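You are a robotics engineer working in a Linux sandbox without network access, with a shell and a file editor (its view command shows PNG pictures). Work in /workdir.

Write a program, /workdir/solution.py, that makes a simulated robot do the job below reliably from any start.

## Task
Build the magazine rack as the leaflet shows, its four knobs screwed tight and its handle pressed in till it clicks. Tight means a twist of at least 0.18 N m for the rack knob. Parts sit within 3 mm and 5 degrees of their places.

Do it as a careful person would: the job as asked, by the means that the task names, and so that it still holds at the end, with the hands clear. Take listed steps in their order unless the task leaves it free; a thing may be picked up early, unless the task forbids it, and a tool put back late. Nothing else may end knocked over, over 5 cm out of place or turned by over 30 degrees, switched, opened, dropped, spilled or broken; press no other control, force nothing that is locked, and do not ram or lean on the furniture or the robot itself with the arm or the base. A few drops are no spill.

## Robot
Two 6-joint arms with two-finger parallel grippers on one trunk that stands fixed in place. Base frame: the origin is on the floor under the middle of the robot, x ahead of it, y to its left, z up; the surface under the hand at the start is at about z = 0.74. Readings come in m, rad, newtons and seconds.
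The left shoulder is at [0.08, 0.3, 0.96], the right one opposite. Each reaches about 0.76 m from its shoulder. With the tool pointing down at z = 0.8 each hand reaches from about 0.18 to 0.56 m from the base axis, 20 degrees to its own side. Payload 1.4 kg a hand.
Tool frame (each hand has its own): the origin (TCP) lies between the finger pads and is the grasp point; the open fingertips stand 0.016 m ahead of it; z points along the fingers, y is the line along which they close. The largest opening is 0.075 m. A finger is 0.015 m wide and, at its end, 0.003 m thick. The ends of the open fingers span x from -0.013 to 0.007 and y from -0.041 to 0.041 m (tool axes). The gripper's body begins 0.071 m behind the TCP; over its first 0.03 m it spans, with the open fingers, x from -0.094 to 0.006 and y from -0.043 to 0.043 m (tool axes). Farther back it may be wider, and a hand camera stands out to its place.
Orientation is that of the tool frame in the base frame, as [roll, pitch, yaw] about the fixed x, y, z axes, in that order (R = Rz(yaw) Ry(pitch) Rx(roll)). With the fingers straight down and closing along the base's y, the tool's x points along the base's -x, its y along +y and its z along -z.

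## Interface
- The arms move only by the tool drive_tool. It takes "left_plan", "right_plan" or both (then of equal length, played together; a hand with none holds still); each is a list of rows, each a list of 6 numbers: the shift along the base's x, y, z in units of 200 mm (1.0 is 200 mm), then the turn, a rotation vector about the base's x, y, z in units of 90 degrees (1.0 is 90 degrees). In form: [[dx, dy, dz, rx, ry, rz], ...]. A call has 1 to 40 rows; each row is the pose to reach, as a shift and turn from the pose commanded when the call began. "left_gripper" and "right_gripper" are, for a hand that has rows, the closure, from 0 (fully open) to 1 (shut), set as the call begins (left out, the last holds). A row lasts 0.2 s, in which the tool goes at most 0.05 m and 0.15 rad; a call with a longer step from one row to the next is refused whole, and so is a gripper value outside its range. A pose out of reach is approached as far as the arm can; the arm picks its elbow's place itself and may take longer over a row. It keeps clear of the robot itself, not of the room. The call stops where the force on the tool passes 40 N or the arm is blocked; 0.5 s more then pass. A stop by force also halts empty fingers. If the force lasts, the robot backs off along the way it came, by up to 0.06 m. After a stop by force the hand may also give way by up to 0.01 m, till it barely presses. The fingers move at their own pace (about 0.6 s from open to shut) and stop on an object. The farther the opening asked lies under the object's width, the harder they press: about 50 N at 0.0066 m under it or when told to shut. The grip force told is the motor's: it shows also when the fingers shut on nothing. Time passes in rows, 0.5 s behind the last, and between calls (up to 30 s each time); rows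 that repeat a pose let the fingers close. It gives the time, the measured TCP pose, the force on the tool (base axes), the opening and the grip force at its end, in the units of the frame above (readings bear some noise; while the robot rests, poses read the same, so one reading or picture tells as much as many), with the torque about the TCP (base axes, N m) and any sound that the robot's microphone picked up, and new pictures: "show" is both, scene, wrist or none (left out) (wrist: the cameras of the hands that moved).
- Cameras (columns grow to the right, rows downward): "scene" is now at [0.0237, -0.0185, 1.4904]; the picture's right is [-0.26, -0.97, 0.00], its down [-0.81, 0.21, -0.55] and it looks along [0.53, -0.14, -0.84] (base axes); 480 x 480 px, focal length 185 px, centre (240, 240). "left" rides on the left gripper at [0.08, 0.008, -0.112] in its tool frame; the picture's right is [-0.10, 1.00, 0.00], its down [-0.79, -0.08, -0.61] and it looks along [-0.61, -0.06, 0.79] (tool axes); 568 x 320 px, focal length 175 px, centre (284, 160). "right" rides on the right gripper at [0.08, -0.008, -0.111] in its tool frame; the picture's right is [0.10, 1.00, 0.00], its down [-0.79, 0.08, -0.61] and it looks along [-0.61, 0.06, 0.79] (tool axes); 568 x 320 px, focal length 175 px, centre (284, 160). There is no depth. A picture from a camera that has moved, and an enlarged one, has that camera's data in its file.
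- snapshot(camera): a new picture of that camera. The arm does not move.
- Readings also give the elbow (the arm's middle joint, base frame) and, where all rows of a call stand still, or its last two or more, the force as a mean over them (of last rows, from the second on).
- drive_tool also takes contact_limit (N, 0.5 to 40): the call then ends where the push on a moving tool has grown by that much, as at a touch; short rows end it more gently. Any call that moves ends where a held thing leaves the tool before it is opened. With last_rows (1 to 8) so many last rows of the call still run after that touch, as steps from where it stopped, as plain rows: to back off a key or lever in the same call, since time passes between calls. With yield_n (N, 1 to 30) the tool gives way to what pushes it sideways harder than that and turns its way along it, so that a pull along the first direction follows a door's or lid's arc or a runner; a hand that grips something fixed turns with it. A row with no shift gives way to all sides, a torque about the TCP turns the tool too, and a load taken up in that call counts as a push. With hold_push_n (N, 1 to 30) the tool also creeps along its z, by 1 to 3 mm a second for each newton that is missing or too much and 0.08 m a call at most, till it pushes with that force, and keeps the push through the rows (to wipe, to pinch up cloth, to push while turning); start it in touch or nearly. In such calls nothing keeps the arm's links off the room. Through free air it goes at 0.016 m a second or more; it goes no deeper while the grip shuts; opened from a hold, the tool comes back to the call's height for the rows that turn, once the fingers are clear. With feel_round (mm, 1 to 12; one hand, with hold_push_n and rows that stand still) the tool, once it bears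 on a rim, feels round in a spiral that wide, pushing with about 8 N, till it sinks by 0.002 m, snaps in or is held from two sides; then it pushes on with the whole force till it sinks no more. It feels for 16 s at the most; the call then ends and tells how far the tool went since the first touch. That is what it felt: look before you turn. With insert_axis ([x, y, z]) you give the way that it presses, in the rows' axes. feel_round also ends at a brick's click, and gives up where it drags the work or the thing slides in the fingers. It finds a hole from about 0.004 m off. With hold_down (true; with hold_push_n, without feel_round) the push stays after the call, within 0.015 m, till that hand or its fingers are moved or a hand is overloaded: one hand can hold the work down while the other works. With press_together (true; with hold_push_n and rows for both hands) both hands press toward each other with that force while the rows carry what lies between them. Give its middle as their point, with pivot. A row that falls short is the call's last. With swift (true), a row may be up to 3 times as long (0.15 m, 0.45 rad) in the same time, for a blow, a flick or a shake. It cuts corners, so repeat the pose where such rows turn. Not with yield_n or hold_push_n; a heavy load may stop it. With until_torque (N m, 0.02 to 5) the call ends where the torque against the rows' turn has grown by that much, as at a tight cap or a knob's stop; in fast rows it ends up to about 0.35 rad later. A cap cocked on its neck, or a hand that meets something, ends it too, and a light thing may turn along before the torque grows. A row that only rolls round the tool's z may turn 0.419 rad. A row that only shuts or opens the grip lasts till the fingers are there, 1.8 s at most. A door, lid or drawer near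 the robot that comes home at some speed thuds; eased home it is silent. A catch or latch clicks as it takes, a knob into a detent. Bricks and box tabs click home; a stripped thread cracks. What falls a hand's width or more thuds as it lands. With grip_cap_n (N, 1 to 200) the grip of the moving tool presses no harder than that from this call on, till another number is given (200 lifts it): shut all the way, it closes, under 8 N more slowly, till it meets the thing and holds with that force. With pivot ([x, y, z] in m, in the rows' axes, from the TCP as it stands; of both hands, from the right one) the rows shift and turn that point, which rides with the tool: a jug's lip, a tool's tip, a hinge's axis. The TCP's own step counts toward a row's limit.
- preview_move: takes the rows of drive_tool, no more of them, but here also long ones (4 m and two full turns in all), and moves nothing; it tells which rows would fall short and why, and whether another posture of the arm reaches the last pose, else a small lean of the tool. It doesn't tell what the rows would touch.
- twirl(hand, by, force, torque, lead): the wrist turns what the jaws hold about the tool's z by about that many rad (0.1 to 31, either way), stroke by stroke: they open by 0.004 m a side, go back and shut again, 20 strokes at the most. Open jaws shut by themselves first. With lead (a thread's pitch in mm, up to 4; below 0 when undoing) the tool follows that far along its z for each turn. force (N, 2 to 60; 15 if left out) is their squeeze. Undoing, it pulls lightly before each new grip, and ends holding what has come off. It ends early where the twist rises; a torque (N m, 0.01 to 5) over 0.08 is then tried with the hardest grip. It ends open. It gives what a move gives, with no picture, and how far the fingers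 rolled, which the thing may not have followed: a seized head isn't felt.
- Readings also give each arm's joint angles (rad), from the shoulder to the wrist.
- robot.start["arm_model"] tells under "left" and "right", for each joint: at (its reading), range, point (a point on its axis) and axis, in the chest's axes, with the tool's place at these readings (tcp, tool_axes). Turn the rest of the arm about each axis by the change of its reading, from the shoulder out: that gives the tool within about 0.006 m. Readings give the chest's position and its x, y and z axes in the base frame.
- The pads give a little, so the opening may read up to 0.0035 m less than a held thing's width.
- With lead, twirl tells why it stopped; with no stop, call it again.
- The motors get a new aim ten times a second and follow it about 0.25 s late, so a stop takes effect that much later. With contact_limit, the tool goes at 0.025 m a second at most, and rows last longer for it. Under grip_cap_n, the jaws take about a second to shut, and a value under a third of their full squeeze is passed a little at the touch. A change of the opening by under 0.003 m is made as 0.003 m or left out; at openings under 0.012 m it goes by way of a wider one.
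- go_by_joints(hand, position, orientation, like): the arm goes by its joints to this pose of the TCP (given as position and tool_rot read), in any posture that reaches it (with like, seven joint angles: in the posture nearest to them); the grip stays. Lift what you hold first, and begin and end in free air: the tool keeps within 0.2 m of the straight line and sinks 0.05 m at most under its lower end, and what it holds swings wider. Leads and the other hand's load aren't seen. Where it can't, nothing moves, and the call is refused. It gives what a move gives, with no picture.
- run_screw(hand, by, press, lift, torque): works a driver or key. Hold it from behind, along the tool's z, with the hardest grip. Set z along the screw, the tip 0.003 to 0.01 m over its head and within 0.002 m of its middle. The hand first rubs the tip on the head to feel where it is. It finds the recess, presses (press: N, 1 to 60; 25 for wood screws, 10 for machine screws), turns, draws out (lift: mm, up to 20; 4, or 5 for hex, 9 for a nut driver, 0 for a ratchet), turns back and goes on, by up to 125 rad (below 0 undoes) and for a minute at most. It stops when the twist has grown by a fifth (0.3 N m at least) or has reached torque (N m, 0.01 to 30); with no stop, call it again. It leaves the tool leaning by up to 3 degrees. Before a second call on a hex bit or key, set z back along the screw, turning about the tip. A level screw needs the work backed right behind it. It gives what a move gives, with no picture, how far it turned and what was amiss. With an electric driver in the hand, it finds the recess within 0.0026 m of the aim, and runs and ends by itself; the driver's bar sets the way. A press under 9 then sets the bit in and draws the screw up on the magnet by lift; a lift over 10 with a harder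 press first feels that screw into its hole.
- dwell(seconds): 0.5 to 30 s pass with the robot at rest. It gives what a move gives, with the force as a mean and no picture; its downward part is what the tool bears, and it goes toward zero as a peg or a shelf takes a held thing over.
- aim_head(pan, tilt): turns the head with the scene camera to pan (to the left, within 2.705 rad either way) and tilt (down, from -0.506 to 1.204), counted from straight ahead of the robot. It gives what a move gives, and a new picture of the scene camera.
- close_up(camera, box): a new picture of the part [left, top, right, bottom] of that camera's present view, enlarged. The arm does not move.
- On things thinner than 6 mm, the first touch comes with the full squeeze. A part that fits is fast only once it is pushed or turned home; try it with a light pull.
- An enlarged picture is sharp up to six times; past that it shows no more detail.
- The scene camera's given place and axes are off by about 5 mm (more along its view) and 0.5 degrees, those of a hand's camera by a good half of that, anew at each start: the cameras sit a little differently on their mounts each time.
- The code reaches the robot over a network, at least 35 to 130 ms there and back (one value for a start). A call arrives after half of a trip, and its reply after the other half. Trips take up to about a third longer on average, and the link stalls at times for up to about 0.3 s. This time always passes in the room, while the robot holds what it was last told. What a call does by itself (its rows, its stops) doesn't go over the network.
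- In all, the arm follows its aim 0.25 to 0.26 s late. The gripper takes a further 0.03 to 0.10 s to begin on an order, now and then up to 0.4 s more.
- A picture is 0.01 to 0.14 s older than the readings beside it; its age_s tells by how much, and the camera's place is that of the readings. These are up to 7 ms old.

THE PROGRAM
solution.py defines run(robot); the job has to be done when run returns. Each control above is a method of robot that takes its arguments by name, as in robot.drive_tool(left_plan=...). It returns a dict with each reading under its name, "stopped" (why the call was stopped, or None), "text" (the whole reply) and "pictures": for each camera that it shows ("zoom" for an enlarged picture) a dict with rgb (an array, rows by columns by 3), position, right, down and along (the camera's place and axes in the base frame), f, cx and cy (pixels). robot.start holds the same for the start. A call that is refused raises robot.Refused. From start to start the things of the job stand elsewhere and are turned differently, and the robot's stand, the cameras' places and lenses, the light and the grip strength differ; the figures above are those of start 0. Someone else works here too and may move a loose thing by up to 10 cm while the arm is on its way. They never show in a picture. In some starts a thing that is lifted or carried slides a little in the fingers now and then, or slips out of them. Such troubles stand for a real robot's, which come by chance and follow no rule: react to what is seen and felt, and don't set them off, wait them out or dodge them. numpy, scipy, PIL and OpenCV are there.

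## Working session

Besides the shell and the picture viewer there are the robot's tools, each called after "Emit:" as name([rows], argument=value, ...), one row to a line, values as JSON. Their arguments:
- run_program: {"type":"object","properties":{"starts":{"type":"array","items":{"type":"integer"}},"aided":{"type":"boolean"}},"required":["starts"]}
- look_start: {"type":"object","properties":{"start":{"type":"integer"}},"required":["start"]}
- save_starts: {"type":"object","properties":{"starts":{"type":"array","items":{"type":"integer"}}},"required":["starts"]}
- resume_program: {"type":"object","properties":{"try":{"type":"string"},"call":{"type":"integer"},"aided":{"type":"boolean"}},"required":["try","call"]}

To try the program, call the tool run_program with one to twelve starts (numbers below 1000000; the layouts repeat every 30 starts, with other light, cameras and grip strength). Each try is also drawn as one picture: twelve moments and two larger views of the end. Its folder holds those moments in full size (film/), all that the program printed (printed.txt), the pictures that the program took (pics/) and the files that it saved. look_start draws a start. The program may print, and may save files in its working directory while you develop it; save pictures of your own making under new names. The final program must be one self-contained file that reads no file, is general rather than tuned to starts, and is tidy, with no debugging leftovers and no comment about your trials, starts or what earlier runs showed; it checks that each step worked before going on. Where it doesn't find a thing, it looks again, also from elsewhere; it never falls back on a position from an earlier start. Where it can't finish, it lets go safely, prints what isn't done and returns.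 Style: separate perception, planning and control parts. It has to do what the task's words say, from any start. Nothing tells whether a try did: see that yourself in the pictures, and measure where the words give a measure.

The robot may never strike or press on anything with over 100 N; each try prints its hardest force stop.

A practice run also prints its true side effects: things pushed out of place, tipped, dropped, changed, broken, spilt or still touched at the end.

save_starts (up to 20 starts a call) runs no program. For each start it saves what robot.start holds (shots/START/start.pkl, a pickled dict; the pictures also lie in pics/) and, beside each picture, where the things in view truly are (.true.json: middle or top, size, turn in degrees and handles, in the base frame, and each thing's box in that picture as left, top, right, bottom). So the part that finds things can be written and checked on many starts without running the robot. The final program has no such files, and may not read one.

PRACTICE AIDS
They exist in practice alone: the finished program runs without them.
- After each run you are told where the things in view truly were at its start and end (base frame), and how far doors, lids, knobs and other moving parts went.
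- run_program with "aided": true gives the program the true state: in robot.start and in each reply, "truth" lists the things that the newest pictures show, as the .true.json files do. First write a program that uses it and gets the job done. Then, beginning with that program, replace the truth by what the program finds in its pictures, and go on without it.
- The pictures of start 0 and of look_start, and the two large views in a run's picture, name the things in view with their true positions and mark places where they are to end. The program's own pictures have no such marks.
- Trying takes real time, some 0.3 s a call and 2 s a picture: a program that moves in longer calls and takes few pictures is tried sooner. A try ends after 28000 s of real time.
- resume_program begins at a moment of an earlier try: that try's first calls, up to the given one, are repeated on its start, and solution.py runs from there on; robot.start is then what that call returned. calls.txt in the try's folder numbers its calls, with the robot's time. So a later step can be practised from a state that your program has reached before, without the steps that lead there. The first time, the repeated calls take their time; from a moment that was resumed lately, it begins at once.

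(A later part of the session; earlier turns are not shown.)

```bash
cd /workdir && cat src/p1_model.py
```

```text
"""Builds the magazine rack: base, eight spindles, two rails, four knobs, handle.

The file has five parts:
  MODELS      shapes of the parts and of the hands, and the arms' kinematics
  PERCEPTION  finds the things by colour and fits their outlines in the pictures
  PLANNING    chooses grips, places and paths that are in reach and clear
  CONTROL     drives the arms, correcting their readings by what the cameras show
  JOB         the leaflet's steps, each checked before the next

Poses are 4 x 4 matrices, twists are (shift, rotation vector), units are m, rad and N.
"""
import itertools
import re
from collections import Counter
from contextlib import suppress
from dataclasses import dataclass

import cv2
import numpy as np
from scipy.sparse.csgraph import dijkstra
from scipy.spatial import ConvexHull
from scipy.spatial.distance import cdist
from scipy.spatial.transform import Rotation

# =============================================================================
# MODELS
# =============================================================================

MM = 0.001
DEG = np.pi / 180
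UP = np.array([0.0, 0.0, 1.0])
TABLE_Z = 0.74


class Trouble(Exception):
    """A step did not work; it may be tried again."""


class NoPlan(Trouble):
    """Nothing that the hands could do is in reach and clear."""


def shift(x=0.0, y=0.0, z=0.0):
    pose = np.eye(4)
    pose[:3, 3] = x, y, z
    return pose


def turn(x=0.0, y=0.0, z=0.0):
    pose = np.eye(4)
    pose[:3, :3] = cv2.Rodrigues(np.array([x, y, z], float))[0]
    return pose


def spins(count):
    return [turn(z=2 * np.pi * k / count) for k in range(count)]


def raised(pose, height):
    return shift(z=height) @ pose


def inverse(pose):
    return np.linalg.inv(pose)


def apply(pose, points):
    return np.asarray(points, float) @ pose[:3, :3].T + pose[:3, 3]


def from_twist(twist):
    return shift(*twist[:3]) @ turn(*twist[3:])


def to_twist(pose):
    return np.r_[pose[:3, 3], Rotation.from_matrix(pose[:3, :3]).as_rotvec()]


def difference(start, end):
    """The shift and turn, in base axes, that lead from one pose to another."""
    return np.r_[end[:3, 3] - start[:3, 3], to_twist(end @ inverse(start))[3:]]


def displaced(pose, twist):
    """The pose shifted and turned about its own origin, in base axes."""
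    return shift(*(pose[:3, 3] + twist[:3])) @ turn(*twist[3:]) @ shift(*-pose[:3, 3]) @ pose


def on_table(x, y, yaw=0.0):
    return shift(x, y, TABLE_Z) @ turn(z=yaw)


def yaw_of(pose):
    return np.arctan2(pose[1, 0], pose[0, 0])


def lean_of(pose):
    return np.arccos(np.clip(pose[2, 2], -1, 1))


def wrap(angle, period=2 * np.pi):
    return (angle + period / 2) % period - period / 2


def norm(vectors):
    return np.linalg.norm(vectors, axis=-1)


def unit(vectors):
    return vectors / np.maximum(norm(vectors), 1e-12)[..., None]


def box_distance(points, low, high):
    beyond = np.maximum(low - points, points - high)
    return norm(np.maximum(beyond, 0)) + np.minimum(beyond.max(-1), 0)


def distance_beside(points, pose, size):
    """How far points lie outside the footprint of a thing; below zero they are over it."""
    half = np.array(size[:2]) / 2
    return box_distance(apply(inverse(pose), points)[..., :2], -half, half)


class Solid:
    """A convex piece of one material."""

    def __init__(self, corners, material):
        self.corners = np.asarray(corners, float)
        self.material = material
        hull = ConvexHull(self.corners)
        faces = hull.equations
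        self.planes = np.unique(faces.round(7) + 0.0, axis=0)
        points, steps, owners, sides = [], [], [], []
        for i, neighbours in enumerate(hull.neighbors):
            for k, j in enumerate(neighbours):
                if j > i and faces[i, :3] @ faces[j, :3] < 0.9999:
                    a, b = self.corners[np.delete(hull.simplices[i], k)]
                    count = int(np.ceil(norm(b - a) / (1.5 * MM)))
                    points.append(a + np.outer(np.arange(count) + 0.5, b - a) / count)
                    steps.append(np.tile((b - a) / count, (count, 1)))
                    owners.append(np.full(count, len(sides)))
                    sides.append([faces[i], faces[j]])
        self.edge_points, self.edge_steps = np.vstack(points), np.vstack(steps)
        self.edge_owners, self.edge_sides = np.concatenate(owners), np.array(sides)
        self.middle = self.corners.mean(0)

    def outline(self, eye):
        """Points on the silhouette seen from the eye, and the steps between them."""
        facing = self.edge_sides @ np.r_[eye, 1] > 0
        chosen = (facing[:, 0] != facing[:, 1])[self.edge_owners]
        return self.edge_points[chosen], self.edge_steps[chosen]

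    def depths(self, eye, rays):
        """How far along each ray the solid begins; infinite where it is missed."""
        slope = rays @ self.planes[:, :3].T + 1e-12
        crossing = -(self.planes @ np.r_[eye, 1]) / slope
        near = np.where(slope < 0, crossing, -np.inf).max(1)
        far = np.where(slope > 0, crossing, np.inf).min(1)
        return np.where((near < far) & (near > 0), near, np.inf)


GREEN, WALNUT, BEECH, BRASS, BLUE, BLACK, HOLE, WHITE, UNKNOWN = range(9)


def block(low, high, material):
    return Solid(list(itertools.product(*zip(low, high))), material)


def lathe(profile, material, pose=np.eye(4), facets=20):
    """A body of revolution about z from (height, radius) pairs."""
    angles = np.arange(facets) * 2 * np.pi / facets
    return Solid(apply(pose, [(r * np.cos(a), r * np.sin(a), z) for z, r in profile for a in angles]), material)


def rod(start, end, radius, material, facets=20):
    along = np.subtract(end, start)
    axis = unit(np.cross(UP, along)) * np.arccos(unit(along)[2])
    return lathe([(0, radius), (norm(along), radius)], material, shift(*start) @ turn(*axis), facets)


def hole(x, y, z, radius):
    return rod((x, y, z - 0.05 * MM), (x, y, z + 0.05 * MM), radius, HOLE)


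def slab(size, material, foot=0.0):
    return block((-size[0] / 2, -size[1] / 2, foot), (size[0] / 2, size[1] / 2, size[2]), material)


def beads_along(start, end, radius):
    """Spheres (x, y, z, radius) that stand for a rod when paths are checked."""
    count = int(norm(np.subtract(end, start)) / (10 * MM)) + 2
    return np.c_[np.linspace(start, end, count), np.full(count, radius)]


def beads_over(size):
    """Spheres that stand for the top of a slab."""
    radius = 10 * MM
    xs, ys = (np.linspace(radius - s / 2, s / 2 - radius, int(s / (15 * MM)) + 1) for s in size[:2])
    return np.array([(x, y, size[2] - radius - MM, radius + MM) for x in xs for y in ys])


class Shape:
    """Solids for the cameras, beads for path checks, and the footprint on the table."""

    def __init__(self, solids, beads=(), size=None):
        self.solids = list(solids)
        self.beads = np.vstack([np.zeros((0, 4)), *beads])
        self.size = size
        self.corners = np.vstack([solid.corners for solid in self.solids])


class Body:
    """A frame, with or without a shape, that may ride on another."""

    def __init__(self, name, shape=None, pose=np.eye(4), parent=None):
        self.name, self.shape, self.local, self.parent = name, shape, pose, parent

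    @property
    def pose(self):
        return self.local if self.parent is None else self.parent.pose @ self.local

    @property
    def place(self):
        return self.pose[:3, 3]

    @property
    def middle(self):
        return apply(self.pose, UP * self.shape.size[2] / 2)

    @property
    def root(self):
        return self if self.parent is None else self.parent.root

    def put(self, pose, parent=None):
        self.local = pose if parent is None else inverse(parent.pose) @ pose
        self.parent = parent

    def rides_on(self, other):
        return self is other or (self.parent is not None and self.parent.rides_on(other))

    def beads(self, pose=None):
        beads = self.shape.beads
        return np.c_[apply(self.pose if pose is None else pose, beads[:, :3]), beads[:, 3]]


# ---- The kit. Each part has its origin under its middle and x along its length.

BASE_SIZE = (0.310, 0.156, 0.0233)
RAIL_SIZE = (0.304, 0.024, 0.020)
TRAY_SIZE = (0.194, 0.110, 0.032)
STAND_SIZE = (0.260, 0.060, 0.046)
KNOB_SIZE = (0.026, 0.026, 0.022)
ROW_Y, POST_X, LEG_X = 0.058, 0.135, 0.110
POST_TOP, RAIL_TOP, STUD_TOP, POST_WIDTH = 0.137, 0.157, 0.166, 0.016
SPINDLE_LENGTH, SPINDLE_WIDTH = 0.140, 0.012
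GRIP_HEIGHT, GRIP_LENGTH, GRIP_WIDTH = 0.220, 0.110, 0.022
POSTS = [(x, y) for x in (-POST_X, POST_X) for y in (-ROW_Y, ROW_Y)]
SPINDLE_HOLES = [(x, y) for y in (-ROW_Y, ROW_Y) for x in (-0.081, -0.027, 0.027, 0.081)]
TRAY_HOLES = [(x, y) for x in (-0.072, -0.024, 0.024, 0.072) for y in (-0.030, 0.030)]
HOLE_FLOOR, TRAY_FLOOR, STAND_FLOOR = 0.008, 0.007, 0.006


def base_shape():
    top = BASE_SIZE[2]
    solids, beads = [slab(BASE_SIZE, WALNUT, 1 * MM)], [beads_over(BASE_SIZE)]
    solids += [hole(x, y, top, 6.0 * MM) for x, y in SPINDLE_HOLES]
    solids += [hole(x, 0, top, 5.0 * MM) for x in (-LEG_X, LEG_X)]
    for x, y in POSTS:
        stud = [(POST_TOP, 3 * MM), (STUD_TOP - 3 * MM, 3 * MM), (STUD_TOP, 1.5 * MM)]
        solids += [rod((x, y, top), (x, y, POST_TOP), POST_WIDTH / 2, WALNUT), lathe(stud, BRASS, shift(x, y), 12)]
        beads += [beads_along((x, y, top), (x, y, POST_TOP - 4 * MM), POST_WIDTH / 2),
                  beads_along((x, y, POST_TOP), (x, y, STUD_TOP - 3 * MM), 3 * MM)]
    return Shape(solids, beads, BASE_SIZE)


def handle_shape():
    radius, bend, half_grip = 5 * MM, 0.030, GRIP_LENGTH / 2
    ends = (-half_grip, 0, GRIP_HEIGHT), (half_grip, 0, GRIP_HEIGHT)
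    solids, beads = [rod(*ends, GRIP_WIDTH / 2, WALNUT)], [beads_along(*ends, GRIP_WIDTH / 2)]
    for side in (-1, 1):
        arc = [(side * (LEG_X - bend + bend * np.cos(a)), 0, GRIP_HEIGHT - bend + bend * np.sin(a))
               for a in np.linspace(0, np.pi / 2, 5)]
        line = [(side * LEG_X, 0, 0), *arc, (side * half_grip, 0, GRIP_HEIGHT)]
        solids += [rod(a, b, radius, BRASS, 16) for a, b in zip(line, line[1:])]
        line[0] = (side * LEG_X, 0, radius)
        beads += [beads_along(a, b, radius) for a, b in zip(line, line[1:])]
    return Shape(solids, beads, (2 * (LEG_X + radius), GRIP_WIDTH, GRIP_HEIGHT + GRIP_WIDTH / 2))


BASE = base_shape()
HANDLE = handle_shape()
RAIL = Shape([slab(RAIL_SIZE, WALNUT)] + [hole(x, 0, 0, 6.0 * MM) for x, _ in SPINDLE_HOLES[:4]]
             + [hole(x, 0, z, 3.4 * MM) for x in (-POST_X, POST_X) for z in (0, RAIL_SIZE[2])],
             [beads_over(RAIL_SIZE)], RAIL_SIZE)
TRAY = Shape([slab(TRAY_SIZE, BLUE)], [beads_over(TRAY_SIZE)], TRAY_SIZE)
STAND = Shape([slab(STAND_SIZE, BLUE)], [beads_over(STAND_SIZE)], STAND_SIZE)
SPINDLE = Shape([lathe(np.array([(0, 4), (3.5, 6), (136.5, 6), (140, 4)]) * MM, BEECH)],
                [beads_along((0, 0, 6 * MM), (0, 0, SPINDLE_LENGTH - 6 * MM), 6 * MM)],
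                (SPINDLE_WIDTH, SPINDLE_WIDTH, SPINDLE_LENGTH))
KNOB = Shape([lathe(np.array([(0, 11.4), (4, 12.4), (9, 13), (15, 12.6), (19, 11.3), (22, 9.2)]) * MM, BRASS),
              hole(0, 0, 0, 3 * MM)], [[(0, 0, 10 * MM, 14 * MM)]], KNOB_SIZE)

# Where the parts go, in the base's frame. With its x to the robot's left, the far row comes first.
SEATS = {SPINDLE: [shift(x, y, HOLE_FLOOR) for x, y in SPINDLE_HOLES],
         RAIL: [shift(0, y, POST_TOP) for y in (-ROW_Y, ROW_Y)],
         KNOB: [shift(x, y, RAIL_TOP) for x, y in POSTS],
         HANDLE: [shift(z=HOLE_FLOOR)]}

# ---- The hand, in its tool frame.

MAX_OPENING = 0.075
FINGERTIP = 0.016
# Cuts through a finger: z, the x of its far edge and its thickness; the near edge is straight.
FINGER_CUTS = np.array([(16, -4.8, 2.8), (3, -16.4, 5.2), (-10.5, -25.1, 7.6), (-51, -48.5, 24.6), (-80, -66, 26)]) * MM
FINGER_EDGE = 6.4 * MM
# The housing, the wrist, the camera and the camera's bracket, by opposite corners.
HAND_BLOCKS = np.array([[(-94, -43, -101), (6, 43, -66)], [(-94, -33, -200), (-10, 33, -101)],
                        [(70, -24, -140), (106, 24, -102)], [(-10, -14, -145), (70, 14, -112)]]) * MM


def hand_shape(side):
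    """What a hand hides from the cameras, without the fingers."""
    camera = np.array([90, 8 * side, -122]) * MM
    return Shape([block(*corners, UNKNOWN) for corners in (*HAND_BLOCKS[:2], (camera - 13 * MM, camera + 13 * MM))]
                 + [rod((-0.015, 0, -0.125), camera, 5 * MM, UNKNOWN, 6)])


def finger_shape(side):
    cuts = [[(x, side * y, z) for x in (far, FINGER_EDGE) for y in (0, thick)] for z, far, thick in FINGER_CUTS]
    return Shape(Solid(a + b, BLACK) for a, b in zip(cuts, cuts[1:]))


def tool_pose(place, heading, tilt):
    """The tool leaning from straight down toward a heading; its camera is on the side it comes from."""
    return shift(*place) @ turn(z=heading) @ turn(y=np.pi - tilt)


class Kinematics:
    """One arm: yaw, shoulder, elbow, wrist pitch, wrist yaw and roll."""

    OFFSET, UPPER, FORE, CROOK, LINK = 0.020, 0.264, 0.2522, 0.240, 0.074
    WRIST = np.array([-0.042, 0.0, -0.1668])
    LOW = np.array([-2.5, -1.536, 0.35, -1.536, -1.536, -2.059])
    HIGH = np.array([2.5, 2.059, 3.054, 1.536, 1.536, 2.059])

    def __init__(self, foot):
        self.foot = np.asarray(foot, float)

    def heading_to(self, place):
        return np.arctan2(place[1] - self.foot[1], place[0] - self.foot[0])

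    def joints(self, pose):
        """The joint angles for a tool pose, whatever their limits; the arm is straight where it falls short."""
        wrist = apply(pose, self.WRIST) - self.foot
        yaw = np.arctan2(wrist[1], wrist[0])
        m = (turn(z=-yaw) @ pose)[:3, :3] * (-1, 1, -1)
        pitch, side, roll = np.arctan2(m[0, 2], m[2, 2]), -np.arcsin(np.clip(m[1, 2], -1, 1)), np.arctan2(*m[1, :2])
        out = np.hypot(*wrist[:2]) - self.OFFSET + self.LINK * np.sin(pitch)
        up = wrist[2] + self.LINK * np.cos(pitch)
        cosine = (out ** 2 + up ** 2 - self.UPPER ** 2 - self.FORE ** 2) / (2 * self.UPPER * self.FORE)
        bend = np.arccos(np.clip(cosine, -1, 1))
        shoulder = np.arctan2(out, up) - np.arctan2(self.FORE * np.sin(bend), self.UPPER + self.FORE * np.cos(bend))
        elbow = bend + self.CROOK
        return np.array([yaw, shoulder, elbow, pitch + np.pi - shoulder - elbow, side, roll])

    def margin(self, joints):
        """How far the joints stay from their limits; below zero their pose is out of reach."""
        room = np.minimum(joints - self.LOW, self.HIGH - joints)
        return (room * (1, 1, 0.4, 1, 1, 1)).min()

    def links(self, joints):
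        """The frames of the upper arm, the forearm, the wrist link and the tool."""
        upper = shift(*self.foot) @ turn(z=joints[0]) @ shift(x=self.OFFSET) @ turn(y=joints[1])
        fore = upper @ shift(z=self.UPPER) @ turn(y=joints[2] - self.CROOK)
        link = fore @ shift(z=self.FORE) @ turn(y=joints[3] + self.CROOK)
        tool = link @ shift(z=self.LINK) @ turn(x=-joints[4]) @ turn(z=-joints[5]) @ shift(*-self.WRIST)
        return upper, fore, link, tool

    def jacobian(self, joints):
        """The tool's twist, in its own axes, for each radian of each joint."""
        back = inverse(self.links(joints)[3])
        return np.array([to_twist(back @ self.links(joints + step)[3]) for step in np.eye(6) * 1e-4]).T / 1e-4


class Hand:
    """An arm as the cameras see it: the tool frame and all that moves with it."""

    LIMBS = [((0, 0, -0.04), (0, 0, 0.30), 0.04), ((-0.055, 0, 0), (-0.005, 0, 0.27), 0.036), ((0, 0, -0.04), (0, 0, 0.11), 0.045)]

    def __init__(self, side, foot):
        self.side = side
        self.kinematics = Kinematics(foot)
        self.tool = Body(side + " hand", hand_shape(np.sign(foot[1])))
        self.camera = Body(side, parent=self.tool)
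        self.fingers = [Body("finger", finger_shape(sign), parent=self.tool) for sign in (-1, 1)]
        self.limbs = [Body("limb", Shape([rod(start, end, radius, UNKNOWN, 8)])) for start, end, radius in self.LIMBS]
        self.outward = np.sign(foot[1])
        self.opening = MAX_OPENING
        self.load = None
        self.source = None  # where the load was taken from
        self.misreading = np.zeros(6)

    def margin(self, pose):
        return self.kinematics.margin(self.kinematics.joints(pose) + self.misreading)

    def set(self, pose, opening):
        self.tool.local, self.opening = pose, opening
        for finger, sign in zip(self.fingers, (-1, 1)):
            finger.local = shift(y=sign * opening / 2)
        for limb, frame in zip(self.limbs, self.kinematics.links(self.kinematics.joints(pose))):
            limb.local = frame

    def bodies(self):
        return [self.tool] + self.fingers + self.limbs

    def beads(self):
        """The arm as an obstacle to the other one."""
        line = [limb.place for limb in self.limbs] + list(apply(self.tool.pose, [Kinematics.WRIST, (-0.02, 0, -0.03)]))
        return np.vstack([beads_along(a, b, 0.055)[::3] for a, b in zip(line, line[1:])]
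                         + [np.r_[self.camera.place, 0.035]])


# The front edge of the plate that the arms stand on, and the head's pole.
TRUNK_BEADS = np.vstack([beads_along((0.14, -0.42, 0.875), (0.14, 0.42, 0.875), 0.025),
                         beads_along((0, 0, 0.9), (0, 0, 1.5), 0.04)[::2]])


class World:
    """What is known of the room. A body that has not been found is listed as missing."""

    def __init__(self, hands):
        self.hands = hands
        self.table, self.leaflet = Body("table"), Body("leaflet")
        self.base, self.tray, self.stand = Body("base", BASE), Body("spindle tray", TRAY), Body("handle stand", STAND)
        self.spindles = [Body("spindle", SPINDLE, shift(x, y, TRAY_FLOOR), self.tray) for x, y in TRAY_HOLES]
        self.rails = [Body("rail", RAIL) for _ in range(2)]
        self.knobs = [Body("knob", KNOB) for _ in POSTS]
        self.handle = Body("handle", HANDLE, shift(z=STAND_FLOOR), self.stand)
        self.holders = [self.base, self.stand, self.tray]
        self.kit = [*self.holders, self.handle, *self.rails, *self.spindles, *self.knobs]
        self.missing = [body for body in [self.table, self.leaflet, *self.kit] if body.parent is None]

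    def known(self, body):
        return not any(body.rides_on(lost) for lost in self.missing)

    def things(self, on=None):
        """The known parts and holders, or those of them that ride on one frame."""
        return [body for body in self.kit if self.known(body) and (on is None or body.rides_on(on))]

    def seated(self, shape, seat):
        """The part that has been put on a seat of the base, or None."""
        parts, wanted = [part for part in self.things(self.base) if part.shape is shape], Body("seat", shape, seat, self.base)
        return next((part for part in parts if norm(part.middle - wanted.middle) < 8 * MM), None)

    def waiting(self, shape):
        """The known parts of a kind that are not yet on a seat."""
        seated = [self.seated(shape, seat) for seat in SEATS[shape]]
        return [part for part in self.things() if part.shape is shape and part not in seated]

    def free_seats(self, shape):
        return [seat for seat in SEATS[shape] if self.seated(shape, seat) is None]

    def partner(self, hand):
        return next(other for other in self.hands.values() if other is not hand)

    def inset(self, points):
        """How far points stay from the table's edge."""
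        return -distance_beside(points, self.table.pose, self.table.shape.size)

    def lose(self, body):
        body.put(body.pose)
        self.missing.append(body)

    def scenery(self):
        fixed = [body for body in (self.table, self.leaflet) if self.known(body)]
        return self.things() + fixed + [body for hand in self.hands.values() for body in hand.bodies()]

    def obstacles(self, hand=None, but=()):
        """Beads of all that a hand has to keep clear of."""
        bodies = [b for b in self.things() if b not in but and not (hand and b.rides_on(hand.tool))]
        bodies += [self.leaflet] * self.known(self.leaflet)
        bodies += [self.partner(hand)] if hand else []
        return np.vstack([TRUNK_BEADS] + [body.beads() for body in bodies])
```

```bash
cd /workdir && cat src/p4_plan.py
```

```text
# =============================================================================
# PLANNING
# =============================================================================

JOINT_MARGIN = 0.09
FINGER_SOLIDS = finger_shape(1).solids
FINGER_CORNERS = np.vstack([solid.corners for solid in FINGER_SOLIDS])
HAND_CORNERS = np.array([corner for low, high in HAND_BLOCKS for corner in itertools.product(*zip(low, high))])


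def gap_between(beads, others):
    low, high = beads[:, :3].min(0), beads[:, :3].max(0)
    others = others[box_distance(others[:, :3], low, high) < 0.1]
    return (cdist(beads[:, :3], others[:, :3]) - beads[:, 3:] - others[:, 3]).min(initial=0.05)


def fingertip_level(pose, opening):
    finger = FINGER_CORNERS + (0, opening / 2, 0)
    return apply(pose, [finger, finger * (1, -1, 1)])[..., 2].min()


def hand_gap(pose, opening, beads):
    """The least distance from a hand to the beads, up to 0.05 m."""
    local = apply(inverse(pose), beads[:, :3])
    near = box_distance(local, np.array([-0.1, -0.065, -0.2]), np.array([0.11, 0.065, 0.02])) < 0.05 + beads[:, 3]
    local, radii = local[near], beads[near, 3]
    gaps = box_distance(local[:, None], HAND_BLOCKS[:, 0], HAND_BLOCKS[:, 1]).min(1)
    folded = np.c_[local[:, 0], abs(local[:, 1]) - opening / 2, local[:, 2], np.ones(len(local))]
    under = fingertip_level(pose, opening) - beads[near, 2]
    for solid in FINGER_SOLIDS:
        gaps = np.minimum(gaps, np.maximum((folded @ solid.planes.T).max(1), under))
    return (gaps - radii).min(initial=0.05)


def arm_gap(hand, pose, opening, beads, load=None):
    """The least distance from an arm, its hand and its load (beads in the tool frame) to the beads."""
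    _, fore, link, _ = hand.kinematics.links(hand.kinematics.joints(pose))
    limbs = np.vstack([apply(fore, np.outer(np.linspace(0, Kinematics.FORE, 9), UP)),
                       apply(link, [(x, 0, z) for x in (0, -0.05) for z in (0.035, Kinematics.LINK)])])
    gap = min(hand_gap(pose, opening, beads), gap_between(np.c_[limbs, np.full(len(limbs), 0.04)], beads),
              apply(pose, HAND_CORNERS)[:, 2].min() - TABLE_Z)
    if load is not None:
        gap = min(gap, gap_between(np.c_[apply(pose, load[:, :3]), load[:, 3]], beads))
    return gap


def line(start, end, pitch=0.015):
    """Poses along the straight way from one pose to another, without the first."""
    twist = difference(start, end)
    count = int(max(norm(twist[:3]), 0.2 * norm(twist[3:])) / pitch) + 1
    return [displaced(start, twist * (k + 1) / count) for k in range(count)]


def holding(hand, pose, height=0.0):
    """The tool pose that has a hand's load at some height over a pose."""
    return raised(pose, height) @ inverse(hand.load.local)


def in_reach(hand, *poses):
    return all(hand.margin(pose) > JOINT_MARGIN for pose in poses)


def leaned_into_reach(hand, pose):
    """The pose, leaning away from the shoulder no more than is needed to reach it, or None."""
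    heading = hand.kinematics.heading_to(pose[:3, 3])
    for lean in np.arange(0, 66, 5) * DEG:
        leaning = displaced(pose, np.r_[0, 0, 0, lean * np.sin(heading), -lean * np.cos(heading), 0])
        if in_reach(hand, leaning):
            return leaning
    return None


def above(hand, pose, height):
    """A pose to come down from, or to rise to."""
    over = leaned_into_reach(hand, raised(pose, height))
    return raised(pose, height) if over is None else over


def plan_route(world, hand, goal):
    """Poses that lead a hand to the goal round or over the things, with its load by choice well over the table."""
    kinematics, start, beads = hand.kinematics, hand.tool.pose, world.obstacles(hand)
    load = None if hand.load is None else hand.load.beads(hand.load.local)
    ends = np.array([kinematics.joints(start), kinematics.joints(goal)])
    lows = np.vstack([(0, 0, FINGERTIP)] + ([] if load is None else [load[:, :3]]))

    def gap(pose):
        return min(arm_gap(hand, pose, hand.opening, beads, load), apply(pose, lows)[:, 2].min() - TABLE_Z)

    stops = []
    for end in (start, goal):
        inward = unit((kinematics.foot - end[:3, 3]) * (1, 1, 0))
        stops += [shift(*(inward * back + UP * up)) @ end for back in (0, 0.06, 0.14)
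                  for up in (0, 0.03, 0.07, 0.12, 0.17, 0.23, 0.3) if back + up > 0 and end[2, 3] + up < 1.22]
    stops = [leaned_into_reach(hand, stop) for stop in stops]
    nodes = np.vstack([ends] + [kinematics.joints(stop) for stop in stops if stop is not None and gap(stop) > 0])
    weights = np.array([0.45, 0.45, 0.35, 0.25, 0.2, 0.15])
    end_gaps, end_places = np.array([gap(start), gap(goal)]), np.array([start[:3, 3], goal[:3, 3]])

    def leg(a, b):
        count = int(norm((nodes[b] - nodes[a]) * weights) / 0.015) + 1
        return [kinematics.links(joints)[3] for joints in np.linspace(nodes[a], nodes[b], count + 1)[1:]]

    def toll(poses):
        """The price of passing close to things; near the ends the hand may be as close as it is there."""
        total = 0.0
        for pose in poses:
            away = norm((end_places - pose[:3, 3]) * (1, 1, 0.2))
            room = gap(pose)
            if room < min(10 * MM, (end_gaps - 3 * MM + 0.1 * away).min()):
                return np.inf
            total += 2 * max(0.03 - room, 0) + (0 if load is None else 0.3 * max(0.08 - world.inset(pose[:3, 3]), 0))
        return total

    costs = cdist(nodes * weights, nodes * weights) + 0.02
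    checked = np.zeros(costs.shape, bool)
    while True:
        distances, before = dijkstra(costs, indices=0, return_predecessors=True)
        if np.isinf(distances[1]):
            raise Trouble(f"the {hand.side} hand has no clear way")
        chain = [1]
        while chain[0] != 0:
            chain.insert(0, before[chain[0]])
        pairs = list(zip(chain, chain[1:]))
        if all(checked[pair] for pair in pairs):
            return [pose for pair in pairs for pose in leg(*pair)][:-1] + [goal]
        for a, b in pairs:
            if not checked[a, b]:
                costs[a, b] = costs[b, a] = costs[a, b] + toll(leg(a, b))
                checked[a, b] = checked[b, a] = True


def rest_pose(hand):
    """Drawn back and turned aside, out of the scene camera's view of the table."""
    heading = hand.outward * 55 * DEG
    return tool_pose(hand.kinematics.foot + (0.25 * np.cos(heading), 0.25 * np.sin(heading), 0.08), heading, 20 * DEG)


def merit(hand, pose, opening, beads, rise, caution=1.0):
    """How good a pose is to come down to from some height: minus infinity if it is out of reach or blocked."""
    margin = min(hand.margin(pose), hand.margin(raised(pose, rise))) if pose[2, 2] < 0.2 else 0
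    if margin < caution * JOINT_MARGIN:
        return -np.inf
    gap = min(arm_gap(hand, raised(pose, height), opening, beads) for height in (0, rise / 2, rise))
    if gap < caution * 3 * MM:
        return -np.inf
    joints = hand.kinematics.joints(pose)
    return min(gap, 18 * MM) / (6 * MM) + min(margin, 0.22) / 0.1 - 0.3 * abs(joints[5]) - 0.3 * abs(joints[4])


def best_of(options, complaint):
    """The rest of the option whose first item, its merit, is greatest."""
    options = [option for option in options if option[0] > -np.inf]
    if not options:
        raise NoPlan(complaint)
    return max(options, key=lambda option: option[0])[1:]


def plan_lookout(hand, target, aside, beads):
    """A pose above all things from which a hand's camera sees a place from the side and, by choice, from beyond."""
    options = []
    for beyond, skew, roll in itertools.product(np.arange(0.12, -0.2, -0.06), (0, 20, 35), range(-30, 61, 15)):
        eye = np.array([target[0] + beyond, target[1] + hand.outward * aside, TABLE_Z + 0.33])
        sight = unit(target - eye)
        past_fingers = turn(z=hand.outward * roll * DEG) @ turn(x=-hand.outward * skew * DEG) @ turn(y=(14 + skew / 2) * DEG)
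        pose = tool_pose(eye, np.arctan2(sight[1], sight[0]), np.arccos(-sight[2])) @ past_fingers
        pose = pose @ shift(*-hand.camera.local[:3, 3])
        options.append((merit(hand, pose, hand.opening, beads, 0) + 20 * beyond - abs(roll) / 60, pose))
    return best_of(options, f"the {hand.side} hand has no place to look from")[0]


# ---- The base

def base_gap(world, pose, beads):
    """The room round the base at a pose, on the table and beside the beads."""
    beside = (distance_beside(beads[:, :3], pose, BASE_SIZE) - beads[:, 3]).min()
    return min(beside, 4 * (4 * MM + world.inset(footprint(pose, BASE_SIZE)).min()))


def plan_base_way(world):
    """Poses that slide the base to where both hands can work over it from straight above."""
    beads = world.obstacles(but=world.things(world.base) + world.knobs)
    beads = beads[beads[:, 2] < TABLE_Z + 0.05]
    feet = [hand.kinematics.foot[:2] for hand in world.hands.values()]
    places = [(x, y, yaw * DEG) for x in np.arange(0.33, 0.5, 0.006) for y in np.arange(-0.12, 0.121, 0.008)
              for yaw in range(78, 103, 4)]

    def cost(x, y, yaw):
        pose = on_table(x, y, yaw)
        gap = base_gap(world, pose, beads)
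        stretch = cdist(apply(pose, [(*post, 0) for post in POSTS])[:, :2], feet).min(1).max()
        flaws = ((x - 0.33) / 0.05, y / 0.05, (yaw - np.pi / 2) / (8 * DEG),
                 max(stretch - 0.43, 0) / 0.02, max(0.035 - gap, 0) / 0.012)
        return np.square(flaws).sum() + 1000 * max(0.01 - gap, 0)

    goal = np.array(min(places, key=lambda place: cost(*place)))
    start = np.r_[world.base.place[:2], yaw_of(world.base.pose)]
    goal[2] = start[2] + wrap(goal[2] - start[2], np.pi)

    def way(via):
        stops = [on_table(*place) for place in (start, via, goal)]
        return line(stops[0], stops[1], 0.012) + line(stops[1], stops[2], 0.012)

    def way_cost(poses):
        return 0.1 * len(poses) + sum((max(0.02 - base_gap(world, pose, beads), 0) / 0.01) ** 2 for pose in poses)

    vias = [(x, (start[1] + goal[1]) / 2 + aside, yaw) for x in np.linspace(start[0], goal[0], 5)
            for aside in np.arange(-0.06, 0.061, 0.015) for yaw in np.linspace(start[2], goal[2], 5)]
    return min(map(way, vias), key=way_cost)


POST_GRIP_HEIGHT, POST_OPENING, POST_RISE = 0.118, 0.040, 0.07


def plan_drag(world, way):
    """A grip for each hand on a post, one at either end of the base, and how many poses of the way they can go."""
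    base, ranges = world.base, {}
    beads = world.obstacles(but=world.things(base))
    for (side, hand), post in itertools.product(world.hands.items(), POSTS):
        place = apply(base.pose, (*post, POST_GRIP_HEIGHT))
        others = np.vstack([b.beads() for b in world.things(base)])
        others = np.vstack([beads, others[norm(others[:, :2] - place[:2]) > 0.012]])
        options = [(0, -np.inf, None)]
        for tilt, span in itertools.product(range(15, 60, 10), range(-75, 76, 15)):
            pose = tool_pose(place, hand.kinematics.heading_to(place) + span * DEG, tilt * DEG)
            worth = merit(hand, pose, POST_OPENING, others, 0.02)
            if worth > -np.inf:
                grip = inverse(base.pose) @ pose
                poses = [step @ grip for step in way]
                count = len(list(itertools.takewhile(
                    lambda p: in_reach(hand, p) and hand_gap(p, POST_OPENING, beads) > 8 * MM, poses)))
                options.append((count, worth - tilt / 40, grip))
        ranges[side, post] = options
    plans = []
    for left, right in itertools.product(POSTS, POSTS):
        count = min(max(option[0] for option in ranges[key]) for key in (("left", left), ("right", right)))
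        apart = apply(base.pose, (*left, 0)) - apply(base.pose, (*right, 0))
        ends_apart = apply(way[-1], (*left, 0)) - apply(way[-1], (*right, 0))
        if left[0] != right[0] and count and apart[1] > -0.03 and ends_apart[1] > 0:
            best = {side: max((o for o in ranges[side, post] if o[0] >= count), key=lambda o: o[1])
                    for side, post in (("left", left), ("right", right))}
            plans.append((10 * count + sum(o[1] for o in best.values()), {world.hands[s]: o[2] for s, o in best.items()}, count))
    return best_of(plans, "the posts of the base are out of reach")


# ---- Taking and placing the parts

def knob_hold(tilt):
    """The fingers' lowest corner stays just over the knob's foot, and close to its axis."""
    return tool_pose((-0.009 * np.sin(tilt), 0, 4 * MM + FINGERTIP * np.cos(tilt) + FINGER_EDGE * np.sin(tilt)), 0, tilt)


@dataclass
class Handling:
    """How a kind of part is gripped and fitted."""

    width: float  # between the pads
    opening: float  # of the fingers as they come and go
    rise: float  # frees it from its holder or seat
    likes: list  # the motions that leave it the same
    holds: list  # tool poses in its frame, each after its cost
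    pegs: list  # its points that have to meet their holes or studs
    depth: float  # how high over its seat they meet them
    play: float  # how far aside they may be and still go in
    pushes: tuple  # the heights over its seat that it is pushed toward, one after the other
    home: float  # under this height over its seat it has gone in

    def opening_with(self, caution):
        return self.width + caution * (self.opening - self.width)


TILTS = np.arange(0, 56, 5) * DEG
STEEP_TILTS = np.array([55, 62, 70, 80, 90]) * DEG  # for parts that have fallen over
HANDLING = {
    SPINDLE: Handling(SPINDLE_WIDTH, 0.028, 0.05,
                      [end @ spin for end in (np.eye(4), shift(z=SPINDLE_LENGTH) @ turn(x=np.pi)) for spin in spins(24)],
                      [(4 * abs(tilt - 10 * DEG) + 80 * abs(height - 0.112), tool_pose(UP * height, 0, tilt))
                       for tilt in (*TILTS[2:10], *STEEP_TILTS, *-STEEP_TILTS) for height in (0.112, 0.128, 0.088)],
                      [(0, 0, 0)], BASE_SIZE[2] - HOLE_FLOOR, 2.2 * MM, (-3 * MM, -7 * MM), 3 * MM),
    RAIL: Handling(RAIL_SIZE[1], 0.04, 0.05, spins(2),
                   [(3 * tilt + 60 * abs(x), tool_pose((x, 0, 0.019), 0, tilt))
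                    for tilt in TILTS for x in np.arange(-0.09, 0.1, 0.03)],
                   [(x, 0, 0) for x in (-POST_X, POST_X)], STUD_TOP - POST_TOP, 1.3 * MM,
                   (23.5 * MM, -4 * MM, -9 * MM), 2 * MM),
    KNOB: Handling(KNOB_SIZE[0] + MM, 0.042, 0.04, spins(24),
                   [(4 * tilt, knob_hold(tilt)) for tilt in TILTS],
                   [(0, 0, 0)], STUD_TOP - RAIL_TOP, 1.3 * MM, (1.5 * MM,), 7.3 * MM),
    HANDLE: Handling(GRIP_WIDTH, 0.045, 0.06, spins(2),
                     [(3 * tilt + 60 * abs(x) + 8 * abs(roll), shift(x, 0, GRIP_HEIGHT) @ turn(x=roll) @ tool_pose((0, 0, 0), 0, tilt))
                      for tilt in TILTS for x in (0, -0.035) for roll in np.arange(-90, 91, 15) * DEG],
                     [(x, 0, 0) for x in (-LEG_X, LEG_X)], BASE_SIZE[2] - HOLE_FLOOR, 2.2 * MM,
                     (8 * MM, -3 * MM, -7 * MM), 4 * MM),
}
BEST_MERIT = 5.2
LEAST_CAUTION = 0.4
FIRST_STROKE = 8  # of a knob's like turns


def grips(hand, part):
    """Whether the opening of shut fingers is that of a part; their pads give a little."""
    edgewise = part.shape is RAIL and abs(part.pose[:3, 2] @ hand.tool.pose[:3, 1]) > 0.7
    return abs(hand.opening + MM - (RAIL_SIZE[2] if edgewise else HANDLING[part.shape].width)) < 3 * MM


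def peg_offsets(part, pose):
    pegs = HANDLING[part.shape].pegs
    return apply(part.pose, pegs) - apply(pose, pegs)


def best_take(hand, shape, pose, hold, beads, caution=1.0):
    """The merit and the tool pose to take a part with a hold, the fingertips staying over what it rests on."""
    handling = HANDLING[shape]
    opening = handling.opening_with(caution)
    levels = apply(pose, shape.corners)[:, 2]
    floor = levels.min() + min(3.1 * MM, 0.16 * np.ptp(levels))
    options = [(-np.inf, None)]
    for take in (pose @ like @ hold for like in handling.likes):
        if take[2, 2] < -0.4 and abs(take[2, 1]) < 0.45:
            take = raised(take, max(floor - fingertip_level(take, opening), 0))
            options.append((merit(hand, take, opening, beads, handling.rise, caution), take))
    return max(options, key=lambda option: option[0])


def best_leave(hand, shape, grip, seats, beads, stroke, caution=1.0):
    """The merit and the pose for a held part at one of the seats, the first ones by choice, with room for a stroke."""
    handling, options = HANDLING[shape], [(-np.inf, None)]
    rise = handling.depth + 0.015 if stroke else handling.rise
    for rank, seat in enumerate(seats):
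        poses = [seat @ like for like in handling.likes]
        merits = [merit(hand, pose @ grip, handling.opening, beads, rise, caution) for pose in poses]
        merits = np.min([np.roll(merits, k) for k in range(stroke + 1)], 0)
        options.append((merits.max() - 0.3 * rank, poses[merits.argmax()]))
    return max(options, key=lambda option: option[0])


def plan_fetch(world, parts, seats, stroke=0, caution=1.0):
    """The hand, the part, the tool pose and the opening to take it with, such that it can go on to one of the seats."""
    options = [(-np.inf,)]
    for part, hand in itertools.product(parts if seats else [], world.hands.values()):
        beads, handling = world.obstacles(but=[part]), HANDLING[part.shape]
        for cost, hold in sorted(handling.holds, key=lambda option: option[0]):
            cost += 8 * norm(part.place - seats[0][:3, 3])
            if 2 * BEST_MERIT - cost < max(option[0] for option in options):
                break
            worth, take = best_take(hand, part.shape, part.pose, hold, beads, caution)
            if worth > -np.inf:
                worth += best_leave(hand, part.shape, inverse(part.pose) @ take, seats, beads, stroke, caution)[0]
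                options.append((worth - cost, hand, part, take, handling.opening_with(caution)))
    if caution > LEAST_CAUTION and max(option[0] for option in options) == -np.inf:
        return plan_fetch(world, parts, seats, stroke, LEAST_CAUTION)
    return best_of(options, f"no {parts[0].name} can be brought to its place" if parts else "a part is missing")


def plan_leave(world, hand, seats, stroke=0):
    """The pose in which a hand can best put its load on one of the seats."""
    load = hand.load
    option = best_leave(hand, load.shape, inverse(load.local), seats, world.obstacles(but=[load]), stroke, LEAST_CAUTION / 2)
    return best_of([option], f"the {load.name} cannot be brought to its place")[0]


# ---- Parts that have fallen over

def toppled(part):
    return lean_of(part.pose) > 45 * DEG


def roomy_places(world, part, beads):
    """Places for the middle of a part on the table that are near it, in easy reach and have room round them."""
    feet = [hand.kinematics.foot[:2] for hand in world.hands.values()]

    def flaw(place):
        moved = part.beads(shift(*place - part.middle) @ part.pose)
        room = min(gap_between(moved, beads), world.inset(moved[:, :3]).min() - 0.03)
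        return 0.1 * norm(place - part.middle) + 0.2 * abs(cdist([place[:2]], feet).min() - 0.35) - room

    steps = np.arange(-0.16, 0.17, 0.04)
    return sorted((np.r_[part.middle[:2] + step, TABLE_Z + 0.012] for step in itertools.product(steps, steps)), key=flaw)[:5]


def plan_righting(world, part):
    """The hand, and its poses to take a knob or a rail and to put it down so far turned that it drops on its next face."""
    handling, beads, middle = HANDLING[part.shape], world.obstacles(but=[part]), part.middle
    if lean_of(part.pose) < 135 * DEG:
        axes = [unit(np.cross(part.pose[:3, 2], UP))]
    else:
        axes = [(part.pose @ spin)[:3, 0] for spin in spins(8 if part.shape is KNOB else 2)]
    headings = (-np.pi / 2, np.pi / 2) if part.shape is KNOB else (0, np.pi)
    landings = [shift(*place) @ spin for place in roomy_places(world, part, beads)
                for spin in spins(8 if part.shape is KNOB else 1)]
    opening, options = handling.opening_with(0.7), []
    for hand, heading, tilt in itertools.product(world.hands.values(), headings, np.arange(-40, 51, 10) * DEG):
        takes = [tool_pose(middle, np.arctan2(axis[1], axis[0]) + heading, tilt) @ shift(z=5 * MM - FINGERTIP) for axis in axes]
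        worth, take, axis = max(zip([merit(hand, take, opening, beads, handling.rise, LEAST_CAUTION) for take in takes], takes, axes),
                                key=lambda option: option[0])
        for landing, angle in itertools.product(landings if worth > -np.inf else [], np.array([62, 75, 90]) * DEG):
            motion = landing @ turn(*axis * angle) @ shift(*-middle)
            put = raised(motion, TABLE_Z - apply(motion @ part.pose, part.shape.corners)[:, 2].min()) @ take
            later = min(merit(hand, put @ shift(z=-back), handling.opening, beads, handling.rise) for back in (0, 0.025))
            options.append((worth + later + 3 * angle - 5 * norm(landing[:3, 3] - middle), hand, take, opening, put))
    return best_of(options, f"a {part.name} that has fallen over cannot be turned up")


# ---- The knobs

def finished_beads(world, pose, but=()):
    """The obstacles as they will be once the rack stands at a pose."""
    rack = [(BASE, np.eye(4))] + [(shape, seat) for shape in (RAIL, KNOB) for seat in SEATS[shape]]
    return np.vstack([world.obstacles(but=[world.base, *world.spindles, *world.rails, *but])]
                     + [Body("part", shape, pose @ seat).beads() for shape, seat in rack])


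def handy(world, pose, beads):
    """Whether some hand could take a knob that stands at a pose from nearly straight above."""
    return any(best_take(hand, KNOB, pose, hold, beads)[0] > 2
               for hand in world.hands.values() for _, hold in HANDLING[KNOB].holds[:4:3])


def distance_from_way(places, way):
    return np.min([distance_beside(places, pose, BASE_SIZE) for pose in way], 0)


def in_the_way(world, knob, way):
    now = distance_from_way(knob.place, [world.base.pose])
    return distance_from_way(knob.place, way) < min(0.026, now - MM)


def free_spots(world, knob, way):
    """Poses on the table, beside the base's way, where a knob can wait for its turn; the best first."""
    now, later = world.obstacles(but=[knob]), finished_beads(world, way[-1], [knob])
    spots = np.array([(x, y, TABLE_Z) for x in np.arange(0.25, 0.6, 0.015) for y in np.arange(-0.6, 0.6, 0.015)])
    low = now[now[:, 2] < TABLE_Z + 0.05]
    room = np.min([(cdist(spots[:, :2], low[:, :2]) - low[:, 3]).min(1), distance_from_way(spots, way), world.inset(spots)], 0)
    options = []
    for hand in world.hands.values():
        foot = hand.kinematics.foot
        crowd = sum(other.place[1] * foot[1] > 0 and not in_the_way(world, other, way)
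                    for other in world.waiting(KNOB) if other is not knob)
        appeal = 60 * np.minimum(room, 0.055) - norm(spots - knob.place) - 3 * abs(norm((spots - foot)[:, :2]) - 0.33)
        appeal[(room < 0.032) | (spots[:, 1] * foot[1] < 0)] = -np.inf
        for _ in range(6):
            k = appeal.argmax()
            if appeal[k] > -np.inf and handy(world, shift(*spots[k]), later):
                options.append((appeal[k] - 2 * (crowd >= 2), shift(*spots[k])))
            appeal[norm(spots - spots[k]) < 0.035] = -np.inf
    return [spot for _, spot in sorted(options, key=lambda option: -option[0])]


def plan_strokes(world, knob):
    """The hand to turn a knob on its stud, and its poses in the knob's frame along one clockwise stroke."""
    handling, options = HANDLING[KNOB], []
    beads = world.obstacles(but=[knob, world.base, *world.spindles, *world.rails])
    for hand, (cost, hold) in itertools.product(world.hands.values(), handling.holds[:8]):
        ahead = hand.kinematics.heading_to(knob.place) - yaw_of(knob.pose)
        grips = [shift(z=2 * MM) @ turn(z=ahead + angle) @ hold for angle in np.linspace(88, -88, 11) * DEG]
        merits = [merit(hand, knob.pose @ grip, handling.opening, beads, 0.01) for grip in grips]
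        for free, stroke in itertools.groupby(zip(merits, grips), key=lambda option: option[0] > -np.inf):
            merits, stroke = zip(*stroke)
            if free and len(stroke) > 3:
                options.append((len(stroke) + 0.5 * min(merits) - cost, hand, stroke))
    return best_of(options, "a knob cannot be turned")


# ---- The handle

ASTRIDE = 0.013


def plan_press(world):
    """The hand to press the handle down, and its pose with the fingertips astride the grip."""
    beads, options = world.obstacles(but=[world.handle]), []
    top = UP * (GRIP_HEIGHT + np.sqrt(GRIP_WIDTH ** 2 - ASTRIDE ** 2) / 2)
    for hand, like, tilt in itertools.product(world.hands.values(), spins(2), np.arange(-15, 46, 5) * DEG):
        pose = world.handle.pose @ like @ tool_pose(top, 0, tilt) @ shift(z=-FINGERTIP - FINGER_EDGE * abs(np.tan(tilt)))
        lever = norm((apply(pose, Kinematics.WRIST) - apply(world.handle.pose, top))[:2])
        options.append((merit(hand, pose, ASTRIDE, beads, 0.03) - 30 * lever, hand, pose))
    return best_of(options, "the top of the handle is out of reach")
```

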